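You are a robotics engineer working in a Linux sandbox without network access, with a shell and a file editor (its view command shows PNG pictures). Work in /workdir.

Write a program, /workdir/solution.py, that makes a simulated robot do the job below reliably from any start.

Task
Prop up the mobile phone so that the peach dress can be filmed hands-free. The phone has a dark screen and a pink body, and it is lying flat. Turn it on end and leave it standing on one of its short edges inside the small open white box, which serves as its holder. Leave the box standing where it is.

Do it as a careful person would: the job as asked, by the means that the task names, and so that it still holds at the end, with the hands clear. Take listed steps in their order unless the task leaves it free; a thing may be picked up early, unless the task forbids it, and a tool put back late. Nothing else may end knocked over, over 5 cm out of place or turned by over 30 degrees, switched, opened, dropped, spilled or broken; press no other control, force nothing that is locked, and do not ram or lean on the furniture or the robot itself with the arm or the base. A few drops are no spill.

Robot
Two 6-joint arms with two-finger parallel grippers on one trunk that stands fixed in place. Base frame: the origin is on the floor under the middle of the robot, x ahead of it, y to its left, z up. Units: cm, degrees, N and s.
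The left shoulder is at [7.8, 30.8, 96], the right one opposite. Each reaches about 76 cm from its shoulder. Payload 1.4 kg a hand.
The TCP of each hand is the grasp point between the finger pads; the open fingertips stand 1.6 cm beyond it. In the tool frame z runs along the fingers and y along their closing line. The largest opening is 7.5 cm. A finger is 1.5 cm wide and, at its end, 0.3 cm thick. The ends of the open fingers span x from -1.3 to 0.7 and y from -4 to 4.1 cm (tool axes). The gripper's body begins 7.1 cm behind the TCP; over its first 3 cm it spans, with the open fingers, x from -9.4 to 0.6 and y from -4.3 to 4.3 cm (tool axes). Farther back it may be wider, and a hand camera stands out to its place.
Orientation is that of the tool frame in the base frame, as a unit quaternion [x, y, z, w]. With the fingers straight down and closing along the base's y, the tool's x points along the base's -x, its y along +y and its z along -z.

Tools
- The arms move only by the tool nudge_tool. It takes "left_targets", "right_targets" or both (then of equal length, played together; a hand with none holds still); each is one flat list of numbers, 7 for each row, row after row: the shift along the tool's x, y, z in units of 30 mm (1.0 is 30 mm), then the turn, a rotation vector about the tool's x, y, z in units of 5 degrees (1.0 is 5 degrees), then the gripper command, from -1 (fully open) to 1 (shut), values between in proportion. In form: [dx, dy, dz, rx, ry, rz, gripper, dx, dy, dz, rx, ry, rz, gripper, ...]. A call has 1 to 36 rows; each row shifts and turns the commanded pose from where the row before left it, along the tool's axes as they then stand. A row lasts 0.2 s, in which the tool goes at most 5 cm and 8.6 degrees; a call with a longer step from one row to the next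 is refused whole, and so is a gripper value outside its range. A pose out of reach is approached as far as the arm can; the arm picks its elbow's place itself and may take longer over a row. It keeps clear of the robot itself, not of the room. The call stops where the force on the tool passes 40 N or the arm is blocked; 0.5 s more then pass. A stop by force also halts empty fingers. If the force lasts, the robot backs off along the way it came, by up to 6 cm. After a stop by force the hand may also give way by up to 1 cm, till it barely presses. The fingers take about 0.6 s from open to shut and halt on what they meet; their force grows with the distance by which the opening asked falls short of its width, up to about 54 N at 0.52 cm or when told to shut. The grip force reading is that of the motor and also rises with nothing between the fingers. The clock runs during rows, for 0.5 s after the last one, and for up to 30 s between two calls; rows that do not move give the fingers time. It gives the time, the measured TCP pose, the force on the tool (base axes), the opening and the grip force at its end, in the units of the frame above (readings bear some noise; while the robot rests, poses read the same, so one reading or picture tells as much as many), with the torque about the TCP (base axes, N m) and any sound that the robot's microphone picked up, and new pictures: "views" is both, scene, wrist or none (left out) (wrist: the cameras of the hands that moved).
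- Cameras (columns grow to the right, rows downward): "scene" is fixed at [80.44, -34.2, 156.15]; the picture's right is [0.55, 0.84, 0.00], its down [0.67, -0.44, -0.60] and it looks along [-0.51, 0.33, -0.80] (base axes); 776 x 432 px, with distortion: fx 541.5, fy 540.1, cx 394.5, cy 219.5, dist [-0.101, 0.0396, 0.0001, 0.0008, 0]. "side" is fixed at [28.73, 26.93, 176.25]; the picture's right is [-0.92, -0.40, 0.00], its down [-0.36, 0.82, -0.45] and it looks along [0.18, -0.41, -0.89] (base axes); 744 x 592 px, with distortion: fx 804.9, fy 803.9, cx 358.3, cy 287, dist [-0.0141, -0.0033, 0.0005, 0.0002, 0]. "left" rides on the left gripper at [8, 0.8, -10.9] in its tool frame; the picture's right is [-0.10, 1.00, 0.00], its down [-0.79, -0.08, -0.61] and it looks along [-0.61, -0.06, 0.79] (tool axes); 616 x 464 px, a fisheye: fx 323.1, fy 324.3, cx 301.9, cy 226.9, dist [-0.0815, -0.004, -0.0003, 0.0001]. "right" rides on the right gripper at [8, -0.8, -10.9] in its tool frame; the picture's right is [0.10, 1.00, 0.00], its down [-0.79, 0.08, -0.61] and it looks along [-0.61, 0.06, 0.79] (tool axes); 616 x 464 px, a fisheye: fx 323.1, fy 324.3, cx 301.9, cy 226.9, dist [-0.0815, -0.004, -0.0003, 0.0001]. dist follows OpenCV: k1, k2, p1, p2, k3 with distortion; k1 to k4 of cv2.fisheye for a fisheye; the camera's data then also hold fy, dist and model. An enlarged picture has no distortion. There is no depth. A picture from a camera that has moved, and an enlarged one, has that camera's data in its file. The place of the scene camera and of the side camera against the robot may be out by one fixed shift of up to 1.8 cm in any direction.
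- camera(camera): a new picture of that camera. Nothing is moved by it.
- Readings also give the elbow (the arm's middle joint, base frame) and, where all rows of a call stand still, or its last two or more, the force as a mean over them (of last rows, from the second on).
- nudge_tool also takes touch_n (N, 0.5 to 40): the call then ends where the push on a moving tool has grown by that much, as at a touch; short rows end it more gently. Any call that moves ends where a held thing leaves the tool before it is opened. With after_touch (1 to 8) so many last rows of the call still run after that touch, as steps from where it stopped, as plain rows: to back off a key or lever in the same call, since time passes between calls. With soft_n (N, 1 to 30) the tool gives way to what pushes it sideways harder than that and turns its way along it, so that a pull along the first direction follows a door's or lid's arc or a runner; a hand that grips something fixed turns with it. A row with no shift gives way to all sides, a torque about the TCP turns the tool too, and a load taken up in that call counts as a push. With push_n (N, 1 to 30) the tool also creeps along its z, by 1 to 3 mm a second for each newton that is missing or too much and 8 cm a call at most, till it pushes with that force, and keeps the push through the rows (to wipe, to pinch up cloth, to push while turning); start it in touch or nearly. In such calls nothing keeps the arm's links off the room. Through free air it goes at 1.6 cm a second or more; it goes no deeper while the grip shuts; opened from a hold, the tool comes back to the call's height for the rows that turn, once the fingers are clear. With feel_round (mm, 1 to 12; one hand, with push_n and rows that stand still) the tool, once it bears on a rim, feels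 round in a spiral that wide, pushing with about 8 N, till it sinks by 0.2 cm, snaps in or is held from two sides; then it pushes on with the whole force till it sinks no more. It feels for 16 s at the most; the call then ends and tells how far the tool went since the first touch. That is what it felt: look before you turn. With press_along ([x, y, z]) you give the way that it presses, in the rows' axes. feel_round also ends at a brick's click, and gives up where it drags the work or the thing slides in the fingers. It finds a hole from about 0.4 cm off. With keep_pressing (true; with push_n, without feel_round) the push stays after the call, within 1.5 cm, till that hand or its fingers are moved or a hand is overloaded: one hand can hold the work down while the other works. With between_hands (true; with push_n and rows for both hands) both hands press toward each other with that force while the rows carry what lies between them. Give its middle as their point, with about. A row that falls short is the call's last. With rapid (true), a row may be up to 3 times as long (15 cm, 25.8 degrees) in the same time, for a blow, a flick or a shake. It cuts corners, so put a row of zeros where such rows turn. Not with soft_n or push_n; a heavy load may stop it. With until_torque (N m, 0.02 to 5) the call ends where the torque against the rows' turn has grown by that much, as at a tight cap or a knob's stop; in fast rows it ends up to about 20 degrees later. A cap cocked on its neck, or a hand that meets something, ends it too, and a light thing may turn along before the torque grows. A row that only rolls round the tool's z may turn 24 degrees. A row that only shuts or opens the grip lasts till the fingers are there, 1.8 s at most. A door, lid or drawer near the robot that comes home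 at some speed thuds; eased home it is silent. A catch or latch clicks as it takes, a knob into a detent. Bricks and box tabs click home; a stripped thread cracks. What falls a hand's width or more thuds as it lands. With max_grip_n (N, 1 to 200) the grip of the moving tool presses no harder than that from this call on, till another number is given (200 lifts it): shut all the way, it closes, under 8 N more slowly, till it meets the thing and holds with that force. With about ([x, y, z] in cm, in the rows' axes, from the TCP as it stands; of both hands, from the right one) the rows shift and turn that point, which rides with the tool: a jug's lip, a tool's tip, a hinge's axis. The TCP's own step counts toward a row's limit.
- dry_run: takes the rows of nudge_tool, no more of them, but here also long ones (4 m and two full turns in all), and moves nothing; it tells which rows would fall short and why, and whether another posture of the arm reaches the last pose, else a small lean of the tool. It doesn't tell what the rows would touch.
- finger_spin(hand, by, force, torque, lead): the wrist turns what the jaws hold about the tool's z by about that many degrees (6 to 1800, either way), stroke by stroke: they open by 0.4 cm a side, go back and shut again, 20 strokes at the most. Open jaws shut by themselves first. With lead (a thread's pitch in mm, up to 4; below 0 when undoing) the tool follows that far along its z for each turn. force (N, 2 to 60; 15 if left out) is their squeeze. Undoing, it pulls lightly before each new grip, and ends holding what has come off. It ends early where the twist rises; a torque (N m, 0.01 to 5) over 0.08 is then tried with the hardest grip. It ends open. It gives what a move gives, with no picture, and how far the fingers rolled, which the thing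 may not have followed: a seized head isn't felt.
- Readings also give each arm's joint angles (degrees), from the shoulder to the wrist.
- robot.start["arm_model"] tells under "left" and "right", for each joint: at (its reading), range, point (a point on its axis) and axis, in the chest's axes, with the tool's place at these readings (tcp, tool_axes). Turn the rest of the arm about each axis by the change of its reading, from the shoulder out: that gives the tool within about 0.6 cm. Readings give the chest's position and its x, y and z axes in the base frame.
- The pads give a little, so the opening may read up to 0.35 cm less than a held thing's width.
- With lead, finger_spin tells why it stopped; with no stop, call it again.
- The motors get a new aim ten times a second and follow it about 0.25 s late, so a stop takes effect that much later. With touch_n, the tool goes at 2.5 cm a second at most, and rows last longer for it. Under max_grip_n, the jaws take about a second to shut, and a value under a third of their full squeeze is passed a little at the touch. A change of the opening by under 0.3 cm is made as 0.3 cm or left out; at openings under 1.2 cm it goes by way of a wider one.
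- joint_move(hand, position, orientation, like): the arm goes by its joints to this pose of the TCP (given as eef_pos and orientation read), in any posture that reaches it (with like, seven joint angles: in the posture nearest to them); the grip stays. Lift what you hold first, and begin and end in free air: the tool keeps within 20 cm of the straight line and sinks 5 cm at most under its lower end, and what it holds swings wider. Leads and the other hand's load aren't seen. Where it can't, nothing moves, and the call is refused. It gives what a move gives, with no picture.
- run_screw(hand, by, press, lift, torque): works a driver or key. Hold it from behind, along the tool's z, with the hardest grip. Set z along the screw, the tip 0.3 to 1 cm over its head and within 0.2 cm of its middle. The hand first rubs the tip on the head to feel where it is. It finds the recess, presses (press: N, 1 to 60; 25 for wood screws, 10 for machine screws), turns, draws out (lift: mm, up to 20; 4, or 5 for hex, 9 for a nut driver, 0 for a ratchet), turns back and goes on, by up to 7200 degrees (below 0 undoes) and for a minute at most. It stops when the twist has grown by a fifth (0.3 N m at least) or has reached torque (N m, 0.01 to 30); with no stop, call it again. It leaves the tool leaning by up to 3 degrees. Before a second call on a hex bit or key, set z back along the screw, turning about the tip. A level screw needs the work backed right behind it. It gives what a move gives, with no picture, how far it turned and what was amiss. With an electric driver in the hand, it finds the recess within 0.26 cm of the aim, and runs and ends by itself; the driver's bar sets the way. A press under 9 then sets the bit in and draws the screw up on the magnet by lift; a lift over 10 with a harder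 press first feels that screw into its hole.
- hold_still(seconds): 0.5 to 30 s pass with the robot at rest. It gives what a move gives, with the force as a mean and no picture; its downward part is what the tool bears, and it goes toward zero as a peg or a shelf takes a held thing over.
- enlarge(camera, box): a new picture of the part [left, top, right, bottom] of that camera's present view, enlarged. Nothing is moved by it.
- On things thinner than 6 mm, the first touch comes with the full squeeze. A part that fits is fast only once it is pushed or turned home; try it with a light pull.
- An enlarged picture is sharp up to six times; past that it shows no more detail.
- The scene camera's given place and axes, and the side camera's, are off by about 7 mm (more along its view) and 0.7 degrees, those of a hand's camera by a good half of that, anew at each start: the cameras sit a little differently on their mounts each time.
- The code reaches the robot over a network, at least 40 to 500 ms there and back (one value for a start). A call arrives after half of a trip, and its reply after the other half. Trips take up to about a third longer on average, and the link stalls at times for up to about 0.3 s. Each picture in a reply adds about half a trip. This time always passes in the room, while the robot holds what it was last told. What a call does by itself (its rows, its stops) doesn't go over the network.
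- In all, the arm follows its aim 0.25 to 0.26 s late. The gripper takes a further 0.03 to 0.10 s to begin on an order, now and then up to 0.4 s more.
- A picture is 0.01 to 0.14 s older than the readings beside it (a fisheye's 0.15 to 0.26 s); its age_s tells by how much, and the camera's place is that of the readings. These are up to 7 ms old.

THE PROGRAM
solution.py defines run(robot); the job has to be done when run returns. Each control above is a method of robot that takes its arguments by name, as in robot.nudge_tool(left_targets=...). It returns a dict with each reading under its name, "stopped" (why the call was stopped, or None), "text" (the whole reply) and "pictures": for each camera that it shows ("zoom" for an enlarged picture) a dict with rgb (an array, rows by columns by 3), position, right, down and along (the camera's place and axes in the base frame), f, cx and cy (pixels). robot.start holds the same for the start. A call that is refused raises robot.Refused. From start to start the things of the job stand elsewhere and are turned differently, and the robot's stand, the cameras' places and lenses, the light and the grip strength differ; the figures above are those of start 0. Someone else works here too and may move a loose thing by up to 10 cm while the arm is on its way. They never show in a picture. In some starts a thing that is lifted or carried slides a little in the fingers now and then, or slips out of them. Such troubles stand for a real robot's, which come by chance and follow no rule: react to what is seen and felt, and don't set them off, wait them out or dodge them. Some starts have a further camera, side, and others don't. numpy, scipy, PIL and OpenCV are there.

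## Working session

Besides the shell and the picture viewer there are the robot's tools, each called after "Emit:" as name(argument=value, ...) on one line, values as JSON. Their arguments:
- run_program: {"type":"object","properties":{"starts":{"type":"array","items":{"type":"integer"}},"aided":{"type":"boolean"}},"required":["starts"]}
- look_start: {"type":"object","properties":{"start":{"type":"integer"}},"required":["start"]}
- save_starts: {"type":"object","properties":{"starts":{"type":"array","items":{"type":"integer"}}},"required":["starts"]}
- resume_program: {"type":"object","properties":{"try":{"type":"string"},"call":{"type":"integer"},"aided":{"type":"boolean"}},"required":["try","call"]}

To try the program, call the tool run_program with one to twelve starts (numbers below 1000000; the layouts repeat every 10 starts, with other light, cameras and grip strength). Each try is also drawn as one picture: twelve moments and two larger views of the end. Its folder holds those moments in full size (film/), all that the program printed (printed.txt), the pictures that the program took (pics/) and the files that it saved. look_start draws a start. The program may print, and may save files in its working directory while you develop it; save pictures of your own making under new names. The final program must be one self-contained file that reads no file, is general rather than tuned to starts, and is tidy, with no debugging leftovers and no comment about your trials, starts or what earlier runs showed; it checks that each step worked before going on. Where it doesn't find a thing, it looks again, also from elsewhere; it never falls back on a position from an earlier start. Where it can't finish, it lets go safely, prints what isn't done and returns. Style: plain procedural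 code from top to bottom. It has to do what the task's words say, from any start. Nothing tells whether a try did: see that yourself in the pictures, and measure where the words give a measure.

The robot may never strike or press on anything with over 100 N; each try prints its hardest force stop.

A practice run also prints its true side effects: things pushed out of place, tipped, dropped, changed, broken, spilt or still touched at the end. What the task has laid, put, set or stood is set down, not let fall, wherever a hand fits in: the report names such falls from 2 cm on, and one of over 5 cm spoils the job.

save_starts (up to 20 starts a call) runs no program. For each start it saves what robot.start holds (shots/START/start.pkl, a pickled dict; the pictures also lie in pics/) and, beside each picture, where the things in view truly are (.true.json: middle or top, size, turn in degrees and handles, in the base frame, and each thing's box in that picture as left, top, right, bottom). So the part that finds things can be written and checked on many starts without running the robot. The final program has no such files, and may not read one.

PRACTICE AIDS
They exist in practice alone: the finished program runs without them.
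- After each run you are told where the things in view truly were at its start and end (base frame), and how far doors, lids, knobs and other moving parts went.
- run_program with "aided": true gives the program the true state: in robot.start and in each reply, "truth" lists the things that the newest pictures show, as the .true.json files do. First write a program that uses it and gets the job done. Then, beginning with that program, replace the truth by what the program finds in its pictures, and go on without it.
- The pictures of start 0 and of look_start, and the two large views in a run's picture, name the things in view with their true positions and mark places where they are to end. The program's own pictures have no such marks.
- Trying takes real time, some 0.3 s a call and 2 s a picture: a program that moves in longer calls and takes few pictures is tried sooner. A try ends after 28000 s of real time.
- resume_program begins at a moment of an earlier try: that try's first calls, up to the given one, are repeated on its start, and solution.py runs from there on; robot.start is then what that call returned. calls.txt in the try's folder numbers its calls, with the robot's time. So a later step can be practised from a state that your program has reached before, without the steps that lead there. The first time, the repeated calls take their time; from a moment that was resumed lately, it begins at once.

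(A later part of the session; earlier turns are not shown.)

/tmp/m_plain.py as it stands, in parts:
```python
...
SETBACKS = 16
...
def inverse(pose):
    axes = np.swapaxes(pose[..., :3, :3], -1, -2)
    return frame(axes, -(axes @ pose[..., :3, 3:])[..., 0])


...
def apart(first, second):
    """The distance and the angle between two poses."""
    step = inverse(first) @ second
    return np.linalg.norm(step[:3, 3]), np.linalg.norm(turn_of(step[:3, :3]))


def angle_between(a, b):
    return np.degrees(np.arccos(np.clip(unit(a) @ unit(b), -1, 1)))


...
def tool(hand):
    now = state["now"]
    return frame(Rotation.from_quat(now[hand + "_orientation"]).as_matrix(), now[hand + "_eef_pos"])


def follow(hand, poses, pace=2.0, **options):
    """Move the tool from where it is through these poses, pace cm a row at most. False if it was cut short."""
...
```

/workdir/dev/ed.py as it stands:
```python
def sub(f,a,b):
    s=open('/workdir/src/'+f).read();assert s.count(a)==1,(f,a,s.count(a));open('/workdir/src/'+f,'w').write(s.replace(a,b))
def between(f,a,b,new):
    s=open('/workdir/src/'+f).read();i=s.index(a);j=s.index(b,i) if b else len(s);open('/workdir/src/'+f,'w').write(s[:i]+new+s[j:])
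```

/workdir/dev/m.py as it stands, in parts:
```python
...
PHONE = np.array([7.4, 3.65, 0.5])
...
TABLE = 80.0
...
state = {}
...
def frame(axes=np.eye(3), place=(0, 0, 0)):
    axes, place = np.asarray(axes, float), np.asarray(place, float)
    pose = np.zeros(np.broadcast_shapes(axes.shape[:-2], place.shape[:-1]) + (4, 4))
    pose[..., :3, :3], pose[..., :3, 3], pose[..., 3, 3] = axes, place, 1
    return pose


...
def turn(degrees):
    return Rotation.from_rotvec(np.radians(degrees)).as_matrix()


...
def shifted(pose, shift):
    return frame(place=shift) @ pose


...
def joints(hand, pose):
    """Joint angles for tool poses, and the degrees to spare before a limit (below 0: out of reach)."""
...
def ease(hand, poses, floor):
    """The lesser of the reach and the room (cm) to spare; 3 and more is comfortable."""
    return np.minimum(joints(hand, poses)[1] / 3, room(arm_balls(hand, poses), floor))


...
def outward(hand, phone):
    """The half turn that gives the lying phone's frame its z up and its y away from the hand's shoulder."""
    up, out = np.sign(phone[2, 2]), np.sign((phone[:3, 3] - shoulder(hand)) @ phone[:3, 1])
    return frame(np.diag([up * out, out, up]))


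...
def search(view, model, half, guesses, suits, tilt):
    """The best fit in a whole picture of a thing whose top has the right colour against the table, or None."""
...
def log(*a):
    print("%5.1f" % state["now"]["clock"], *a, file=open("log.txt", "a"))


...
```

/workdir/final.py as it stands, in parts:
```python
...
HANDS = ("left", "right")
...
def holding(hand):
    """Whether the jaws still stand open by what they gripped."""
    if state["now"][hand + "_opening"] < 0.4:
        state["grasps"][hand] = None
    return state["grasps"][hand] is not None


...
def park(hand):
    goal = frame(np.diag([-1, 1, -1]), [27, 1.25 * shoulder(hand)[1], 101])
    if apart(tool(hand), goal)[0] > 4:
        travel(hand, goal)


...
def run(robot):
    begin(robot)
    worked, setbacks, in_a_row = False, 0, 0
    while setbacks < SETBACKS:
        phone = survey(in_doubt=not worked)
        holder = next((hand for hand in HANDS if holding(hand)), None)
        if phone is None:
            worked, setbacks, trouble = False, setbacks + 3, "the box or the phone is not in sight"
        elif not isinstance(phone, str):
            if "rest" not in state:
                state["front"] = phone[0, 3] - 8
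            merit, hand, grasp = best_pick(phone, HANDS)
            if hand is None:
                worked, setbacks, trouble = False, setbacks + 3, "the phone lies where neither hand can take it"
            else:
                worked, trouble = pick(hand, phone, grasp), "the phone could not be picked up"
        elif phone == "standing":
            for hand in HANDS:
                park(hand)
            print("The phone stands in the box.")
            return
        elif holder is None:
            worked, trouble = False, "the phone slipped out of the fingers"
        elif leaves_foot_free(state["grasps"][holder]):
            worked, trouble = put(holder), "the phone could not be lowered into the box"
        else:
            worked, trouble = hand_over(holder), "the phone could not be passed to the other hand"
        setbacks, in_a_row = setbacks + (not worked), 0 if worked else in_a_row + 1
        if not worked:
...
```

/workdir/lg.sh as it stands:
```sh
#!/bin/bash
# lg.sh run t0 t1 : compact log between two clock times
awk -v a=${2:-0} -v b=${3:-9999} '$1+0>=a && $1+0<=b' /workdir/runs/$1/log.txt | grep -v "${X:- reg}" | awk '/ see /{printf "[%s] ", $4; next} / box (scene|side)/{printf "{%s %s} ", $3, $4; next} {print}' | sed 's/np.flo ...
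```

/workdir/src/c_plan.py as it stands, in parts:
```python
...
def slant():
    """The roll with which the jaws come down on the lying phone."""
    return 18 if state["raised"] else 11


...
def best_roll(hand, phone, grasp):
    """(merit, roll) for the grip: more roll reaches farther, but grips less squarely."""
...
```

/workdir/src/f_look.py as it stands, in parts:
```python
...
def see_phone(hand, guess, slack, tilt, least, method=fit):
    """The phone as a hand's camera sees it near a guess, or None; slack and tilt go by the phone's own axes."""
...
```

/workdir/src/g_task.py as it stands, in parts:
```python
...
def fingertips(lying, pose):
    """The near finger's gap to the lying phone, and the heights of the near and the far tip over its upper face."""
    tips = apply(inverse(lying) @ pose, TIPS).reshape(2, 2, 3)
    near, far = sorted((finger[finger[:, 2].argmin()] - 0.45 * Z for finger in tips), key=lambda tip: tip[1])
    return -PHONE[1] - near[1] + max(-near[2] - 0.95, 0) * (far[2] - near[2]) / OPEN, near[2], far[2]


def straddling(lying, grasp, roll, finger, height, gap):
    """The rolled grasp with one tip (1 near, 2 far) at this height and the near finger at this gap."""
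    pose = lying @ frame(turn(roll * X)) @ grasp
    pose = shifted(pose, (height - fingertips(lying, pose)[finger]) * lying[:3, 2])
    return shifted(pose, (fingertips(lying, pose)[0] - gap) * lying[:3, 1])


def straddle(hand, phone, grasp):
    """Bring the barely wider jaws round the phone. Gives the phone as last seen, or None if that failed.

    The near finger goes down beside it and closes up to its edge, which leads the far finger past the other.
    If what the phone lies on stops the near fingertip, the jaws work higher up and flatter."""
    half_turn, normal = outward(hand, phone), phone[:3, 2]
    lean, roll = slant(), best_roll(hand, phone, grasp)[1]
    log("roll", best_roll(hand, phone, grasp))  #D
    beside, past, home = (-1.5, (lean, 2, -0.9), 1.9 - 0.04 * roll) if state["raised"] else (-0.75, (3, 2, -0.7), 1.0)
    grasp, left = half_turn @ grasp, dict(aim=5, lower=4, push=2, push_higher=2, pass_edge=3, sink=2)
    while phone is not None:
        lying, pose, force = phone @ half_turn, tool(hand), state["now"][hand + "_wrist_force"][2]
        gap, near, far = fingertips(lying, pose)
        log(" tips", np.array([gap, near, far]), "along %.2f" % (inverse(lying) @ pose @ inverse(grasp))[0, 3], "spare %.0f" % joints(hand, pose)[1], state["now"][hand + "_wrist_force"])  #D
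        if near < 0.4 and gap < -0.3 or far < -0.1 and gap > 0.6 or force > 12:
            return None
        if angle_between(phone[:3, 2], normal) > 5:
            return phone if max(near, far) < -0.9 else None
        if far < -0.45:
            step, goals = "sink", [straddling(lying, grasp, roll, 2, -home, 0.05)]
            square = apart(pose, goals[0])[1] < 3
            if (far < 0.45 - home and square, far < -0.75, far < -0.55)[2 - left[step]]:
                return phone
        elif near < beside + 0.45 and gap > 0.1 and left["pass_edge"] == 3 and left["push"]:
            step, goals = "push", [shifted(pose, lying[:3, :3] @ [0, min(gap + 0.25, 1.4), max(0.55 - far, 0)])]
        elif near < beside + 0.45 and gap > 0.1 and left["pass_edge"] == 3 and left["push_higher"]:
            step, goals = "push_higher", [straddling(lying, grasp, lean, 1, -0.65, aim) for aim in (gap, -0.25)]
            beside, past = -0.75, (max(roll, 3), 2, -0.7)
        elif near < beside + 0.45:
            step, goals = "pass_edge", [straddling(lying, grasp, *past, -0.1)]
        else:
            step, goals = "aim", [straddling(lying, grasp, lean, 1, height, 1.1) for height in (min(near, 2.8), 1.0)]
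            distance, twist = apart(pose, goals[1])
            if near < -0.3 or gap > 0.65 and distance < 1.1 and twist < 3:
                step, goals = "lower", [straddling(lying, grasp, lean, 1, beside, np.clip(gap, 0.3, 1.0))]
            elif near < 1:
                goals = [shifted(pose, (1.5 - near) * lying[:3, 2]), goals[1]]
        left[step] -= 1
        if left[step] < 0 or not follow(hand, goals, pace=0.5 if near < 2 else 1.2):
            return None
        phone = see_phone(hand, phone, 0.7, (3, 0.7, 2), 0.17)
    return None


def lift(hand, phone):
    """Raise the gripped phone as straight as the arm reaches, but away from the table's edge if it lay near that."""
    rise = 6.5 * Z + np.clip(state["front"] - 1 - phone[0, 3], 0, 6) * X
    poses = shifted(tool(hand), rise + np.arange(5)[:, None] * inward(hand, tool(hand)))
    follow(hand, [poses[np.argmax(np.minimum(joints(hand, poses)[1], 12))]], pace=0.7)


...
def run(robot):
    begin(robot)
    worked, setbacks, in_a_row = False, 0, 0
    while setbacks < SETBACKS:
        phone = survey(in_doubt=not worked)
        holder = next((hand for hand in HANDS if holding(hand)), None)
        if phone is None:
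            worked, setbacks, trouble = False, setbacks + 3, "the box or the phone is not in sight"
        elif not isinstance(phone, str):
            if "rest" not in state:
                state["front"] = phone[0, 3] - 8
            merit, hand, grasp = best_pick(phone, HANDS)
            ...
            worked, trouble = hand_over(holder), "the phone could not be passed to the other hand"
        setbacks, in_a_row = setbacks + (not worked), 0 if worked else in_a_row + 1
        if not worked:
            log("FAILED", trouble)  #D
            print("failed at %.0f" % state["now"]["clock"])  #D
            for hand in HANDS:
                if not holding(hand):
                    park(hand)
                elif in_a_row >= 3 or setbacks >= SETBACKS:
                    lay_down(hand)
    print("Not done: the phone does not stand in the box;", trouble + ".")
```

Emit:
resume_program(try="032_start70", call=25, aided=true)

```text
start 70: the program ran to its end; ended at 845 s after 431 calls; force stops 0; side effects: spectacle case was pushed out of place; picture: runs/034_start70/film.png
truly, at the start (base frame, cm): phone middle [54.0, 6.0, 84.6], turned -90.0 degrees; small gift box top [44.9, -25.6, 80.3], turned -177.0 degrees; small gift box middle [44.9, -25.6, 84.8], turned -177.0 degrees; record key middle [54.0, 0.2, 85.2], slid to -0.0 (shut 0.0, open 0.2); glasses case lid middle [54.0, 6.0, 83.5], turned to -0.0 degrees (shut 0.0, open 105.0); tape dispenser middle [52.0, -41.0, 83.6], turned -90.0 degrees; glasses case middle [54.0, 6.0, 81.0], turned -90.0 degrees
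truly, at the end (base frame, cm): phone middle [60.9, 10.3, 84.6], turned -105.0 degrees; small gift box top [44.9, -25.6, 80.3], turned -177.0 degrees; small gift box middle [44.9, -25.6, 84.8], turned -177.0 degrees; tape dispenser middle [52.0, -41.0, 83.6], turned -90.0 degrees; glasses case lid middle [58.4, 11.2, 83.5], turned to -0.0 degrees (shut 0.0, open 105.0)
truly, parts that move: record key slides from 0 (shut) to 2 (open) mm: -0 at the start, -0 to -0 on the way, -0 at the end; glasses case lid turns from 0 (shut) to 105 (open) degrees: -0 at the start, -0 to -0 on the way, -0 at the end; second bench drawer slides from 0 (shut) to 340 (open) mm: 0 at the start, 0 to 0 on the way, 0 at the end; third bench drawer slides from 0 (shut) to 340 (open) mm: -0 at the start, -0 to -0 on the way, -0 at the end
failed at 148
failed at 248
failed at 338
failed at 426
failed at 519
failed at 562
failed at 585
failed at 609
failed at 636
failed at 662
failed at 688
failed at 714
failed at 739
failed at 784
failed at 808
failed at 835
Not done: the phone does not stand in the box; the phone could not be picked up.
```

```bash
cd /workdir; X=' reg\|still\| box \| rel \|height' W=130 ./lg.sh 034_start70 40 250
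```

```text
 47.0 TRUE phone [54.3, 6.8, 84.6] -87.0 0
 47.0 phone scene 0.51 [51.89 9.43 84.17] [ 0.02 -0.01 1. ] 93.0 [0.97 0.02]
 47.0 phone side 0.55 [53.91 8.5 83.52] [-0. -0.01 1. ] 93.0 [0.83 0.03]
 47.0 plan 0.1 left [-1. 0. 0.] [ 0.98 0. -0.17]
 59.2 travel left 0.0 0 0 23
 64.7 TRUE glasses case [53.9, 6.1, 81.0] -89.0 0
 64.7 mount left 0.75 [-0.41 -0.26 0.27] [-0.12 -0.04 0.03]
[0.47] 64.7 plan [-1. 0. 0.] [ 0.94 0. -0.34]
 64.7 roll ((2.2), np.int64(12))
 64.7 tips [5.93 7.55 9.62] along -11.14 spare 36 [-3.7, 2.6, -1.7]
[0.50] 72.9 tips [1.09 2.14 4.54] along 0.42 spare 33 [1.1, 0.0, 1.5]
[0.49] 74.7 tips [1.35 0.86 3.18] along 0.40 spare 35 [-3.3, 1.8, 1.1]
[0.46] 77.1 tips [ 0.97 -1.59 0.73] along 0.26 spare 37 [-0.7, 0.4, 1.8]
[0.48] 79.1 tips [ 0.27 -1.91 0.35] along 0.19 spare 33 [-6.6, 3.6, -0.2]
[0.48] 80.9 tips [ 0.25 -1.91 0.21] along 0.24 spare 30 [-6.3, 3.3, -0.4]
[0.48] 83.1 tips [ 0.18 -1.63 0.58] along 0.06 spare 31 [-3.8, 0.6, -1.8]
 85.3 TRUE phone [54.7, 6.8, 84.6] -86.0 0
[0.49] 85.3 tips [ 0.03 -0.83 1.46] along 0.00 spare 31 [-1.3, -0.1, -2.4]
 88.1 TRUE phone [55.5, 6.7, 84.6] -82.0 0
[0.50] 88.1 tips [-0.14 0.17 2.1 ] along 0.12 spare 19 [-6.7, 3.2, 2.3]
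[0.50] 91.5 tips [-0.09 0.16 2.48] along -0.18 spare 28 [5.5, -1.8, 3.2]
[0.48] 94.1 tips [ 1.93 -0.36 1.7 ] along -0.41 spare 29 [5.4, -3.1, 0.2]
[0.50] 97.1 tips [ 0.03 -0.79 0.95] along 0.57 spare 17 [-7.8, 4.1, -0.1]
[0.48] 99.3 tips [ 0.02 -0.89 0.65] along 0.53 spare 16 [-6.9, 2.8, 4.2]
[0.42] 103.7 plan [-1. 0. 0.] [ 0.87 0. -0.5 ]
103.7 roll ((2.466666666666667), np.int64(8))
103.7 tips [3.8 4.29 6.4 ] along -9.51 spare 45 [3.9, -2.1, 0.2]
[0.49] 111.7 tips [1.09 2.62 5.07] along -0.10 spare 40 [0.4, 0.3, 2.2]
[0.50] 113.7 tips [0.9 1.1 3.44] along 0.14 spare 40 [-0.9, 0.8, 2.4]
116.3 TRUE glasses case [54.4, 6.0, 81.0] -88.0 0
[0.47] 116.3 tips [ 0.9 -0.89 1.47] along 0.17 spare 42 [-0.6, 1.4, 3.9]
[0.49] 118.1 tips [ 0.9 -0.9 1.45] along 0.17 spare 42 [-5.6, 2.8, 5.0]
119.9 TRUE phone [56.0, 6.5, 84.6] -80.0 0
[0.48] 119.9 tips [ 0.9 -0.91 1.47] along 0.16 spare 42 [-7.0, 4.1, 5.4]
121.7 TRUE glasses case [55.0, 5.7, 81.0] -87.0 0
[0.48] 121.7 tips [ 0.9 -0.9 1.45] along 0.16 spare 40 [-5.8, 2.7, 7.1]
[0.40] 125.9 plan [-1. 0. 0.] [ 0.87 0. -0.5 ]
125.9 roll ((2.466666666666667), np.int64(8))
125.9 tips [3.64 2.21 4.18] along -10.68 spare 49 [-2.4, 0.5, -1.5]
[0.50] 134.3 tips [1.45 2.51 4.83] along -0.35 spare 37 [0.6, -0.1, 0.4]
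[0.50] 136.2 tips [1.15 1.16 3.49] along 0.11 spare 36 [1.5, 1.1, 2.0]
138.8 TRUE phone [56.4, 6.4, 84.6] -80.0 0
[0.47] 138.8 tips [ 0.93 -0.9 1.45] along 0.30 spare 39 [0.7, -0.2, 4.7]
[0.47] 140.6 tips [ 0.93 -0.9 1.45] along 0.30 spare 38 [-2.1, 1.0, 5.6]
[0.47] 142.4 tips [ 0.93 -0.91 1.43] along 0.30 spare 38 [-6.6, 2.4, 6.1]
144.2 TRUE phone [56.8, 6.3, 84.6] -78.0 0
144.2 TRUE glasses case [55.5, 5.6, 81.0] -85.0 0
[0.47] 144.2 tips [ 0.92 -0.91 1.46] along 0.31 spare 38 [-6.5, 1.9, 7.6]
148.3 FAILED the phone could not be picked up
148.3 travel left 0.0 0 0 24
154.0 phone scene 0.52 [54.44 9.07 84.28] [ 0.02 -0.01 1. ] 101.0 [0.68 0.01]
154.0 phone side 0.55 [56.4 8.04 83.54] [-0.01 -0.01 1. ] 101.0 [0.77 0.03]
154.0 plan -0.7 left [-1. 0. 0.] [ 0.94 0. -0.34]
163.8 travel left 0.0 0 0 22
169.1 mount left 0.80 [-0. -0. 0.01] [-0.04 -0.06 -0.02]
[0.47] 169.1 plan [-1. 0. 0.] [ 0.79 0. -0.62]
169.1 roll ((2.466666666666667), np.int64(8))
169.1 tips [4.67 6.41 8.52] along -12.78 spare 44 [-1.1, 1.7, 0.3]
[0.49] 177.4 tips [1.4 1.69 3.96] along 0.24 spare 42 [0.1, 0.3, 2.3]
[0.42] 180.2 tips [ 1.01 -0.92 1.46] along 0.53 spare 44 [1.1, -0.2, 3.5]
182.0 TRUE phone [57.2, 6.1, 84.6] -77.0 0
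182.0 TRUE glasses case [55.9, 5.4, 81.0] -83.0 0
[0.42] 182.0 tips [ 1.01 -0.92 1.47] along 0.51 spare 45 [-1.5, 0.2, 5.0]
[0.40] 183.8 tips [ 1. -0.93 1.43] along 0.44 spare 44 [-2.2, -0.1, 5.1]
[0.40] 185.7 tips [ 1. -0.93 1.38] along 0.44 spare 44 [-5.8, 0.9, 4.8]
189.8 TRUE phone [57.0, 6.8, 84.6] -79.0 0
189.8 TRUE glasses case [55.7, 6.1, 81.0] -85.0 0
[0.40] 189.8 plan [1. 0. 0.] [ 0.94 0. -0.34]
189.8 roll ((2.2), np.int64(12))
189.8 tips [3.43 1.44 3.31] along -8.57 spare 51 [0.7, -1.1, -1.3]
[0.50] 199.1 tips [1.22 2.55 5.08] along -0.26 spare 30 [-2.7, 1.2, 0.9]
[0.50] 201.3 tips [0.97 1.22 3.56] along 0.12 spare 26 [-1.3, 0.4, 0.8]
[0.48] 203.9 tips [ 0.99 -1.43 0.91] along 0.25 spare 29 [0.9, -0.9, 1.7]
[0.46] 205.8 tips [ 1.08 -2.01 0.2 ] along 0.37 spare 26 [-7.2, 1.9, -1.0]
208.0 TRUE phone [58.5, 6.9, 84.6] -78.0 0
208.0 TRUE glasses case [57.2, 6.2, 81.0] -85.0 0
[0.47] 208.0 tips [ 0.95 -1.73 0.45] along 0.36 spare 20 [-6.4, 3.5, -0.5]
210.6 TRUE phone [59.4, 7.0, 84.6] -79.0 0
210.6 TRUE glasses case [57.7, 6.2, 81.0] -85.0 0
[0.49] 210.6 tips [ 0.03 -0.16 2.24] along 0.06 spare 17 [-6.4, 1.8, -0.5]
[0.50] 213.3 tips [ 0.9 -0.4 1.8] along -0.71 spare 18 [1.8, -0.7, -1.1]
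[0.50] 215.8 tips [-0.15 0.65 3.13] along 0.38 spare 16 [-6.5, 2.7, -0.2]
[0.49] 218.1 tips [ 1.16 -0.29 1.87] along -0.38 spare 17 [7.0, -2.7, 0.3]
[0.50] 220.7 tips [1.12 1.05 3.34] along -0.05 spare 17 [7.0, -2.7, 0.3]
[0.50] 222.9 tips [ 0.84 -0.15 2.24] along 0.16 spare 20 [5.3, -2.9, 1.2]
[0.46] 227.3 plan [-1. 0. 0.] [ 0.79 0. -0.62]
227.3 roll ((2.2), np.int64(12))
227.3 tips [5.97 6.19 8.59] along -11.44 spare 46 [4.2, -2.9, 0.5]
[0.49] 234.0 tips [1.14 2.54 4.89] along 0.08 spare 32 [0.5, 0.5, 2.6]
[0.47] 236.0 tips [1.09 1. 3.31] along 0.14 spare 33 [0.1, -0.9, 0.6]
[0.41] 238.6 tips [ 0.86 -0.85 1.59] along 0.33 spare 35 [2.4, -0.9, 5.1]
[0.40] 240.3 tips [ 0.85 -0.86 1.53] along 0.35 spare 34 [-7.2, 2.7, 4.3]
[0.43] 242.1 tips [ 0.87 -0.85 1.38] along 0.37 spare 32 [-7.5, 1.5, 4.1]
243.9 TRUE phone [60.2, 6.8, 84.6] -76.0 0
243.9 TRUE glasses case [58.5, 5.9, 81.0] -82.0 0
[0.38] 243.9 tips [ 0.83 -0.87 1.62] along 0.39 spare 33 [2.7, -1.0, 6.7]
248.1 FAILED the phone could not be picked up
248.1 travel left 0.0 0 0 25
```

```bash
cd /workdir; python3 - <<'E'
import glob,re,collections
C=collections.Counter()
for f in sorted(glob.glob('runs/02[1-8]_*/log.txt')+glob.glob('runs/03[023]_*/log.txt')):
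    seqs=[];cur=None
    for l in open(f):
        if ' roll ' in l: 
            cur=[];seqs.append([int(re.search(r'int64\((\d+)',l).group(1)),cur,'x'])
        elif ' tips ' in l and cur is not None:
            cur.append(tuple(map(float,re.search(r'\[(.*?)\]',l).group(1).split())))
        elif ' shut ' in l: seqs[-1][2]='ok'
    for r,c,ok in seqs:
        if r<8: continue
        k=[x for x in c if -1.05<x[1]<0.5 and x[2]>-0.45]
        C[len(k)]+=1
        if k: print(f.split('/')[1],ok,k)
print(C)
E
cd dev; python3 - <<'E'
from m import *
import pickle,types
state['box']=frame(place=(50,-20,84.85))
for h,p,yaw in (('left',(54,6),90),('left',(59,11),90),('left',(61,11),80),('left',(48,7),90),('right',(54,5),90),('left',(56,0),110),('left',(56,0),70),('left',(54,6),0)):
    phone=frame(turn(yaw*Z),(*p,84.6));half_turn=outward(h,phone)
    hooks = half_turn @ frame(turn(np.outer((15, 25, 35, 45), X)) @ np.stack([-Y, -X, -Z], 1), (PHONE[1] + 1.8) * Y)
    print(h,p,yaw,ease(h,phone@hooks,TABLE).round(1),joints(h,phone@hooks)[1].round(),joints(h,shifted(phone@hooks,5*Z))[1].round())
E
```

```text
021_start43 ok [(1.03, 0.27, 2.5), (0.69, -1.03, 1.34)]
021_start49 ok [(1.12, 0.46, 2.75)]
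021_start52 ok [(1.22, 0.05, 2.28), (0.65, -0.71, 1.68)]
026_start12 x [(1.51, 0.41, 2.57)]
027_start9 ok [(1.2, 0.35, 2.64), (0.78, -0.97, 1.39)]
028_start62 ok [(1.22, 0.33, 2.56)]
028_start62 ok [(1.17, 0.41, 2.65)]
030_start64 ok [(1.68, 0.31, 2.74)]
032_start53 ok [(1.25, 0.39, 2.58), (0.69, -0.94, 1.4)]
032_start70 x [(2.1, 0.21, 2.89), (0.05, -1.03, 0.25)]
Counter({0: 109, 2: 5, 1: 5})
left (54, 6) 90 [-7.9 -1.4  5.   4.9] [-24.  -4.  15.  34.] [-30. -11.   8.  27.]
left (59, 11) 90 [-12.4  -5.6   1.1   4.9] [-37. -17.   3.  23.] [-44. -24.  -3.  17.]
left (61, 11) 80 [-15.7  -8.7  -1.7   4.9] [-47. -26.  -5.  15.] [-53. -32. -11.   9.]
left (48, 7) 90 [1.6 7.6 7.3 4.9] [ 5. 24. 43. 61.] [-3. 16. 35. 54.]
right (54, 5) 90 [-16.7 -10.8  -4.9   0.8] [-50. -32. -15.   2.] [-56. -39. -21.  -3.]
left (56, 0) 110 [-13.9  -9.2  -4.5   0.2] [-42. -28. -13.   0.] [-48. -34. -20.  -5.]
left (56, 0) 70 [-15.9  -8.9  -1.9   4.7] [-48. -27.  -6.  14.] [-54. -33. -12.   8.]
left (54, 6) 0 [-5.4 -1.9  1.6  4.9] [-16.  -6.   5.  15.] [-23. -13.  -2.   8.]
```

```bash
cd /workdir/dev; python3 - <<'E'
from ed import *
import re
for f in ('c_plan.py','f_look.py','g_task.py'):
    p='/workdir/src/'+f;s=open(p).read();open(p,'w').write(s.replace('state["raised"]','state["deep"]'))
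between('g_task.py','def straddle(','def lift(','''def straddle(hand, phone, grasp):
    """Bring the barely wider jaws round the phone. Gives the phone as last seen, or None if that failed.

    The near finger goes down beside it and closes up to its edge, which leads the far finger past the other.
    If what the phone lies on stops that finger, the jaws go flatter, and next time no deeper than the phone."""
    half_turn, normal, deep = outward(hand, phone), phone[:3, 2], state["deep"]
    lean, roll = slant(), best_roll(hand, phone, grasp)[1]
    log("roll", best_roll(hand, phone, grasp))  #D
    beside, past, home = (-1.5, (lean, 2, -0.9), 1.9 - 0.04 * roll) if deep else (-0.75, (3, 2, -0.7), 1.0)
    grasp, left = half_turn @ grasp, dict(aim=5, lower=2 if deep else 4, push=2 if deep else 4, pass_edge=3, sink=2)
    while phone is not None:
        lying, pose, force = phone @ half_turn, tool(hand), state["now"][hand + "_wrist_force"][2]
        gap, near, far = fingertips(lying, pose)
        log(" tips", np.array([gap, near, far]), "along %.2f" % (inverse(lying) @ pose @ inverse(grasp))[0, 3], "spare %.0f" % joints(hand, pose)[1], state["now"][hand + "_wrist_force"])  #D
        if near < 0.4 and gap < -0.3 or far < -0.1 and gap > 0.6 or force > 12:
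            return None
        if angle_between(phone[:3, 2], normal) > 5:
            return phone if max(near, far) < -0.9 else None
        short = gap > 0.1 and left["pass_edge"] == 3
        if far < -0.45:
            step, goals = "sink", [straddling(lying, grasp, roll, 2, -home, 0.05)]
            square = apart(pose, goals[0])[1] < 3
            if (far < 0.45 - home and square, far < -0.75, far < -0.55)[2 - left[step]]:
                return phone
        elif near < beside + 0.45 and short and left["push"]:
            step, goals = "push", [shifted(pose, lying[:3, :3] @ [0, min(gap + 0.25, 1.4), max(0.55 - far, 0)])]
        elif near < beside + 0.45:
            if short and deep:
                past, state["deep"] = (max(roll, 12), 2, -0.9), False
            step, goals = "pass_edge", [straddling(lying, grasp, *past, -0.1)]
        else:
            step, goals = "aim", [straddling(lying, grasp, lean, 1, height, 1.1) for height in (min(near, 2.8), 1.0)]
            distance, twist = apart(pose, goals[1])
            if near < -0.3 or gap > 0.65 and distance < 1.1 and twist < 3:
                step, goals = "lower", [straddling(lying, grasp, lean, 1, beside, np.clip(gap, 0.3, 1.0))]
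                state["deep"] = deep and left[step] > 0
            elif near < 1:
                goals = [shifted(pose, (1.5 - near) * lying[:3, 2]), goals[1]]
        left[step] -= 1
        if left[step] < 0 or not follow(hand, goals, pace=0.5 if near < 2 else 1.2):
            return None
        phone = see_phone(hand, phone, 0.7, (3, 0.7, 2), 0.17)
    return None


''')
sub('g_task.py','while setbacks < SETBACKS:','while setbacks + len(state["missed"]) < SETBACKS:')
sub('g_task.py','elif in_a_row >= 3 or setbacks >= SETBACKS:','elif in_a_row >= 3 or setbacks + len(state["missed"]) >= SETBACKS:')
E
cd ..; ./force.sh "$(cat dev/resume_ov.txt)"; awk '$2>147 && $2<156' runs/034_start70/calls.txt | head -3;  awk '$2>247 && $2<256' runs/034_start70/calls.txt | head -3
```

```text
92 148.3 s nudge_tool
93 154.0 s nudge_tool
94 154.1 s camera
152 248.1 s nudge_tool
153 254.0 s nudge_tool
154 254.1 s camera
```

Emit:
resume_program(try="032_start70", call=25, aided=true)

```text
start 70: the program ran to its end; ended at 183 s after 91 calls; force stops 0; side effects: none; picture: runs/035_start70/film.png
truly, at the start (base frame, cm): phone middle [54.0, 6.0, 84.6], turned -90.0 degrees; small gift box top [44.9, -25.6, 80.3], turned -177.0 degrees; small gift box middle [44.9, -25.6, 84.8], turned -177.0 degrees; record key middle [54.0, 0.2, 85.2], slid to -0.0 (shut 0.0, open 0.2); glasses case lid middle [54.0, 6.0, 83.5], turned to -0.0 degrees (shut 0.0, open 105.0); tape dispenser middle [52.0, -41.0, 83.6], turned -90.0 degrees; glasses case middle [54.0, 6.0, 81.0], turned -90.0 degrees
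truly, at the end (base frame, cm): phone middle [43.7, -25.1, 87.8], turned -9.0 degrees; small gift box top [44.9, -25.6, 80.3], turned -177.0 degrees; small gift box middle [44.9, -25.6, 84.8], turned -177.0 degrees; record key middle [45.3, -25.4, 82.2], slid to -0.0 (shut 0.0, open 0.2); tape dispenser middle [52.0, -41.0, 83.6], turned -90.0 degrees
truly, parts that move: record key slides from 0 (shut) to 2 (open) mm: -0 at the start, -0 to -0 on the way, -0 at the end; glasses case lid turns from 0 (shut) to 105 (open) degrees: -0 at the start, -0 to -0 on the way, -0 at the end; second bench drawer slides from 0 (shut) to 340 (open) mm: 0 at the start, 0 to 0 on the way, 0 at the end; third bench drawer slides from 0 (shut) to 340 (open) mm: -0 at the start, -0 to -0 on the way, -0 at the end
The phone stands in the box.
```

```bash
cd /workdir; X=' reg\|still\| box \| rel \|height' W=130 ./lg.sh 035_start70 60 100
```

```text
 64.9 TRUE glasses case [53.9, 6.1, 81.0] -89.0 0
 64.9 mount left 0.77 [-0.41 -0.26 0.26] [-0.09 -0.03 0.02]
[0.49] 64.9 plan [-1. 0. 0.] [ 0.94 0. -0.34]
 64.9 roll ((2.2), np.int64(12))
 64.9 tips [5.71 7.73 9.89] along -11.03 spare 36 [-0.8, 1.6, 0.1]
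[0.50] 73.7 tips [1.33 1.76 4.11] along 0.28 spare 34 [0.2, 0.1, 2.0]
[0.46] 76.5 tips [ 1.26 -1.51 0.79] along 0.58 spare 37 [-0.2, -0.1, 1.5]
[0.48] 78.5 tips [ 0.27 -1.91 0.36] along 0.58 spare 32 [-5.8, 2.6, 0.1]
[0.47] 80.3 tips [ 0.25 -1.91 0.25] along 0.59 spare 30 [-6.8, 3.0, -1.1]
 82.7 TRUE phone [55.0, 6.8, 84.6] -85.0 0
 82.7 TRUE glasses case [54.6, 6.2, 81.0] -88.0 0
[0.43] 82.7 tips [ 0.12 -1.85 -0.24] along 0.53 spare 20 [-7.2, 2.0, 0.6]
[0.43] 84.5 tips [ 0.12 -2.27 -0.72] along 0.34 spare 18 [-7.1, 2.0, 0.8]
 86.3 TRUE phone [55.6, 7.0, 84.6] -85.0 0
 86.3 TRUE glasses case [55.3, 6.3, 81.0] -87.0 0
[0.44] 86.3 tips [ 0.13 -2.58 -0.97] along 0.22 spare 19 [0.4, -0.4, 2.7]
 87.9 shut 7.28
 91.0 TRUE phone [54.2, 8.0, 86.5] -85.0 2
[0.44] 91.0 meeting 0.9 [54.21 10.4 93.4 ] 40.0 1.0
 91.0 travel left -0.6 6 0 26
```

Emit:
resume_program(try="034_start70", call=93, aided=true)

```text
start 70: the program ran to its end; ended at 372 s after 144 calls; force stops 0; side effects: none; picture: runs/036_start70/film.png
truly, at the start (base frame, cm): phone middle [54.0, 6.0, 84.6], turned -90.0 degrees; small gift box top [44.9, -25.6, 80.3], turned -177.0 degrees; small gift box middle [44.9, -25.6, 84.8], turned -177.0 degrees; record key middle [54.0, 0.2, 85.2], slid to -0.0 (shut 0.0, open 0.2); glasses case lid middle [54.0, 6.0, 83.5], turned to -0.0 degrees (shut 0.0, open 105.0); tape dispenser middle [52.0, -41.0, 83.6], turned -90.0 degrees; glasses case middle [54.0, 6.0, 81.0], turned -90.0 degrees
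truly, at the end (base frame, cm): phone middle [43.5, -25.4, 87.8], turned -8.0 degrees; small gift box top [44.8, -25.6, 80.3], turned -178.0 degrees; small gift box middle [44.8, -25.6, 84.8], turned -178.0 degrees; record key middle [45.1, -25.6, 82.1], slid to -0.0 (shut 0.0, open 0.2); tape dispenser middle [52.0, -41.0, 83.6], turned -90.0 degrees
truly, parts that move: record key slides from 0 (shut) to 2 (open) mm: -0 at the start, -0 to -0 on the way, -0 at the end; glasses case lid turns from 0 (shut) to 105 (open) degrees: -0 at the start, -0 to -0 on the way, -0 at the end; second bench drawer slides from 0 (shut) to 340 (open) mm: 0 at the start, 0 to 0 on the way, 0 at the end; third bench drawer slides from 0 (shut) to 340 (open) mm: -0 at the start, -0 to -0 on the way, -0 at the end
failed at 224
The phone stands in the box.
```

```bash
cd /workdir; X=' reg\|still\| box \| rel \|height' W=130 ./lg.sh 036_start70 150 300
```

```text
154.0 TRUE phone [56.8, 6.3, 84.6] -79.0 0
154.0 phone scene 0.52 [54.44 9.07 84.29] [ 0.02 -0.01 1. ] 101.0 [0.67 0.01]
154.0 phone side 0.54 [56.4 8.05 83.55] [-0. -0.01 1. ] 101.0 [0.79 0.02]
154.0 plan -0.2 left [-1. 0. 0.] [ 0.94 0. -0.34]
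165.1 travel left 0.0 0 0 22
170.4 TRUE glasses case [55.5, 5.6, 81.0] -85.0 0
170.4 mount left 0.80 [-0.41 -0.26 0.27] [-0.15 -0.05 0.04]
[0.46] 170.4 plan [-1. 0. 0.] [ 0.87 0. -0.5 ]
170.4 roll ((2.2), np.int64(12))
170.4 tips [4.8 6.44 8.53] along -12.90 spare 44 [-4.1, 2.3, -0.4]
[0.51] 179.2 tips [1.3 1.71 4.08] along 0.33 spare 33 [0.5, -0.1, 1.5]
[0.47] 182.0 tips [ 1.04 -0.91 1.41] along 0.63 spare 35 [-0.3, -0.2, 2.8]
[0.47] 183.8 tips [ 1.02 -0.94 1.41] along 0.62 spare 36 [3.4, -1.3, 5.4]
[0.41] 188.0 plan [-1. 0. 0.] [ 0.72 0. -0.69]
188.0 roll ((2.9356428097470015), np.int64(0))
188.0 tips [3.5 3.52 4.61] along -10.36 spare 42 [2.1, -0.7, -1.4]
[0.46] 195.4 tips [1.01 2.84 4.35] along -0.10 spare 37 [0.2, -0.7, 1.6]
[0.45] 197.4 tips [1.02 1.09 2.53] along 0.05 spare 38 [-0.1, 0.8, 2.0]
[0.34] 199.6 tips [ 0.97 -0.88 0.57] along 0.21 spare 39 [-0.3, 1.1, 2.1]
201.6 TRUE phone [57.5, 6.1, 84.6] -75.0 0
201.6 TRUE glasses case [56.2, 5.3, 81.0] -82.0 0
[0.35] 201.6 tips [ 0.97 -0.86 0.49] along 0.41 spare 35 [-7.1, 2.3, 0.4]
203.7 TRUE phone [57.9, 6.1, 84.6] -72.0 0
203.7 TRUE glasses case [56.7, 5.3, 81.0] -79.0 0
[0.39] 203.7 tips [ 0.6 -0.83 0.49] along 0.69 spare 30 [-6.7, 1.1, 0.1]
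[0.40] 205.4 tips [ 0.03 -0.83 0.48] along 0.75 spare 26 [-7.8, 0.8, 0.5]
207.5 TRUE phone [58.3, 6.4, 84.6] -71.0 0
[0.37] 207.5 tips [ 0.03 -0.89 -0.43] along 0.31 spare 22 [-7.0, 0.8, 0.3]
[0.37] 209.1 tips [ 0.01 -0.89 -0.51] along 0.23 spare 22 [-3.4, 0.3, 0.0]
[0.35] 211.1 tips [ 0.01 -0.91 -0.88] along 0.14 spare 19 [-7.5, 0.7, 0.6]
212.8 shut 7.22
215.8 TRUE phone [57.0, 7.8, 87.6] -69.0 4
[0.35] 215.8 meeting 1.0 [53.19 4.62 94.19] 40.0 1.0
215.8 travel left -0.3 3 0 18
222.6 stopped left stopped in row 9 (left hand): the held thing left the tool; the commanded pose is now the measured one
223.8 FAILED the phone could not be passed to the other hand
223.8 travel left 0.0 0 0 26
229.8 TRUE phone [47.5, 3.5, 80.5] -63.0 0
229.8 phone scene 0.47 [45.04 6.31 80.34] [ 0.02 -0.01 1. ] 117.0 [1.05 0.01]
229.8 phone side 0.47 [47.09 5.23 79.29] [ 0. -0.01 1. ] 117.0 [0.71 0.02]
229.8 plan 1.1 left [-1. 0. 0.] [ 0.98 0. -0.17]
241.8 travel left 0.0 0 0 21
246.8 mount left 0.55 [ 0. -0. -0.02] [-0.11 -0.1 0.02]
[0.45] 246.8 plan [-3. 0. 0.] [ 0.94 0. -0.34]
246.8 roll ((3.0), np.int64(0))
246.8 tips [2.88 8.09 9.48] along -14.77 spare 38 [-1.9, 2.4, -0.5]
[0.44] 255.8 tips [1.8 1.72 3.21] along 0.53 spare 31 [0.5, 0.7, 2.5]
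[0.45] 258.0 tips [1.73 0.81 2.17] along 0.16 spare 32 [-0.6, 0.2, 0.5]
[0.44] 260.2 tips [ 0.95 -0.74 0.65] along 0.05 spare 34 [0.4, -1.1, 1.5]
[0.46] 262.2 tips [ 0.3 -0.83 0.46] along -0.01 spare 32 [-4.4, 2.7, -0.2]
[0.46] 264.1 tips [ 0.01 -0.81 0.48] along 0.06 spare 30 [-6.3, 2.9, 0.5]
[0.44] 266.3 tips [-0.01 -0.86 -0.4 ] along 0.10 spare 23 [-6.5, 3.2, 1.4]
267.9 TRUE phone [47.9, 3.7, 80.5] -60.0 0
[0.45] 267.9 tips [-0.01 -0.89 -0.5 ] along 0.06 spare 23 [-4.3, 2.3, 1.6]
[0.44] 269.8 tips [-0.02 -0.9 -0.82] along 0.04 spare 22 [-6.0, 3.3, 0.2]
271.4 shut 7.25
274.4 TRUE phone [47.7, 4.2, 84.8] -59.0 2
[0.45] 274.4 meeting 1.1 [51.84 10.19 93.58] 40.0 1.0
274.4 travel left -0.3 3 0 20
283.8 TRUE phone [51.8, 10.3, 92.9] 7.0 34
[0.43] 283.8 peeks [(2.9, 28, 0), (2.5, 20, 0), (2.0, 20, -20)]
283.8 travel right 0.0 0 0 33
291.6 mount right 0.77 [-0.11 0.05 0.13] [-0.12 -0.06 0.16]
[0.39] [0.31] 
```

```bash
cd /workdir/dev; python3 - <<'E'
from ed import *
sub('g_task.py','''    worked, setbacks, in_a_row = False, 0, 0
    while setbacks + len(state["missed"]) < SETBACKS:''','''    worked, giving_up, setbacks, in_a_row = False, False, 0, 0
    while not giving_up:''')
sub('g_task.py','''            for hand in HANDS:
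                if not holding(hand):
                    park(hand)
                elif in_a_row >= 3 or setbacks + len(state["missed"]) >= SETBACKS:''','''            giving_up = setbacks + len(state["missed"]) >= SETBACKS
            for hand in HANDS:
                if not holding(hand):
                    park(hand)
                elif in_a_row >= 3 or giving_up:''')
E
cd ..; ./build.sh; awk 'length>120' final.py; rm -rf /tmp/src_v18; cp -r src /tmp/src_v18
```

```text
1228 /workdir/final.py
```

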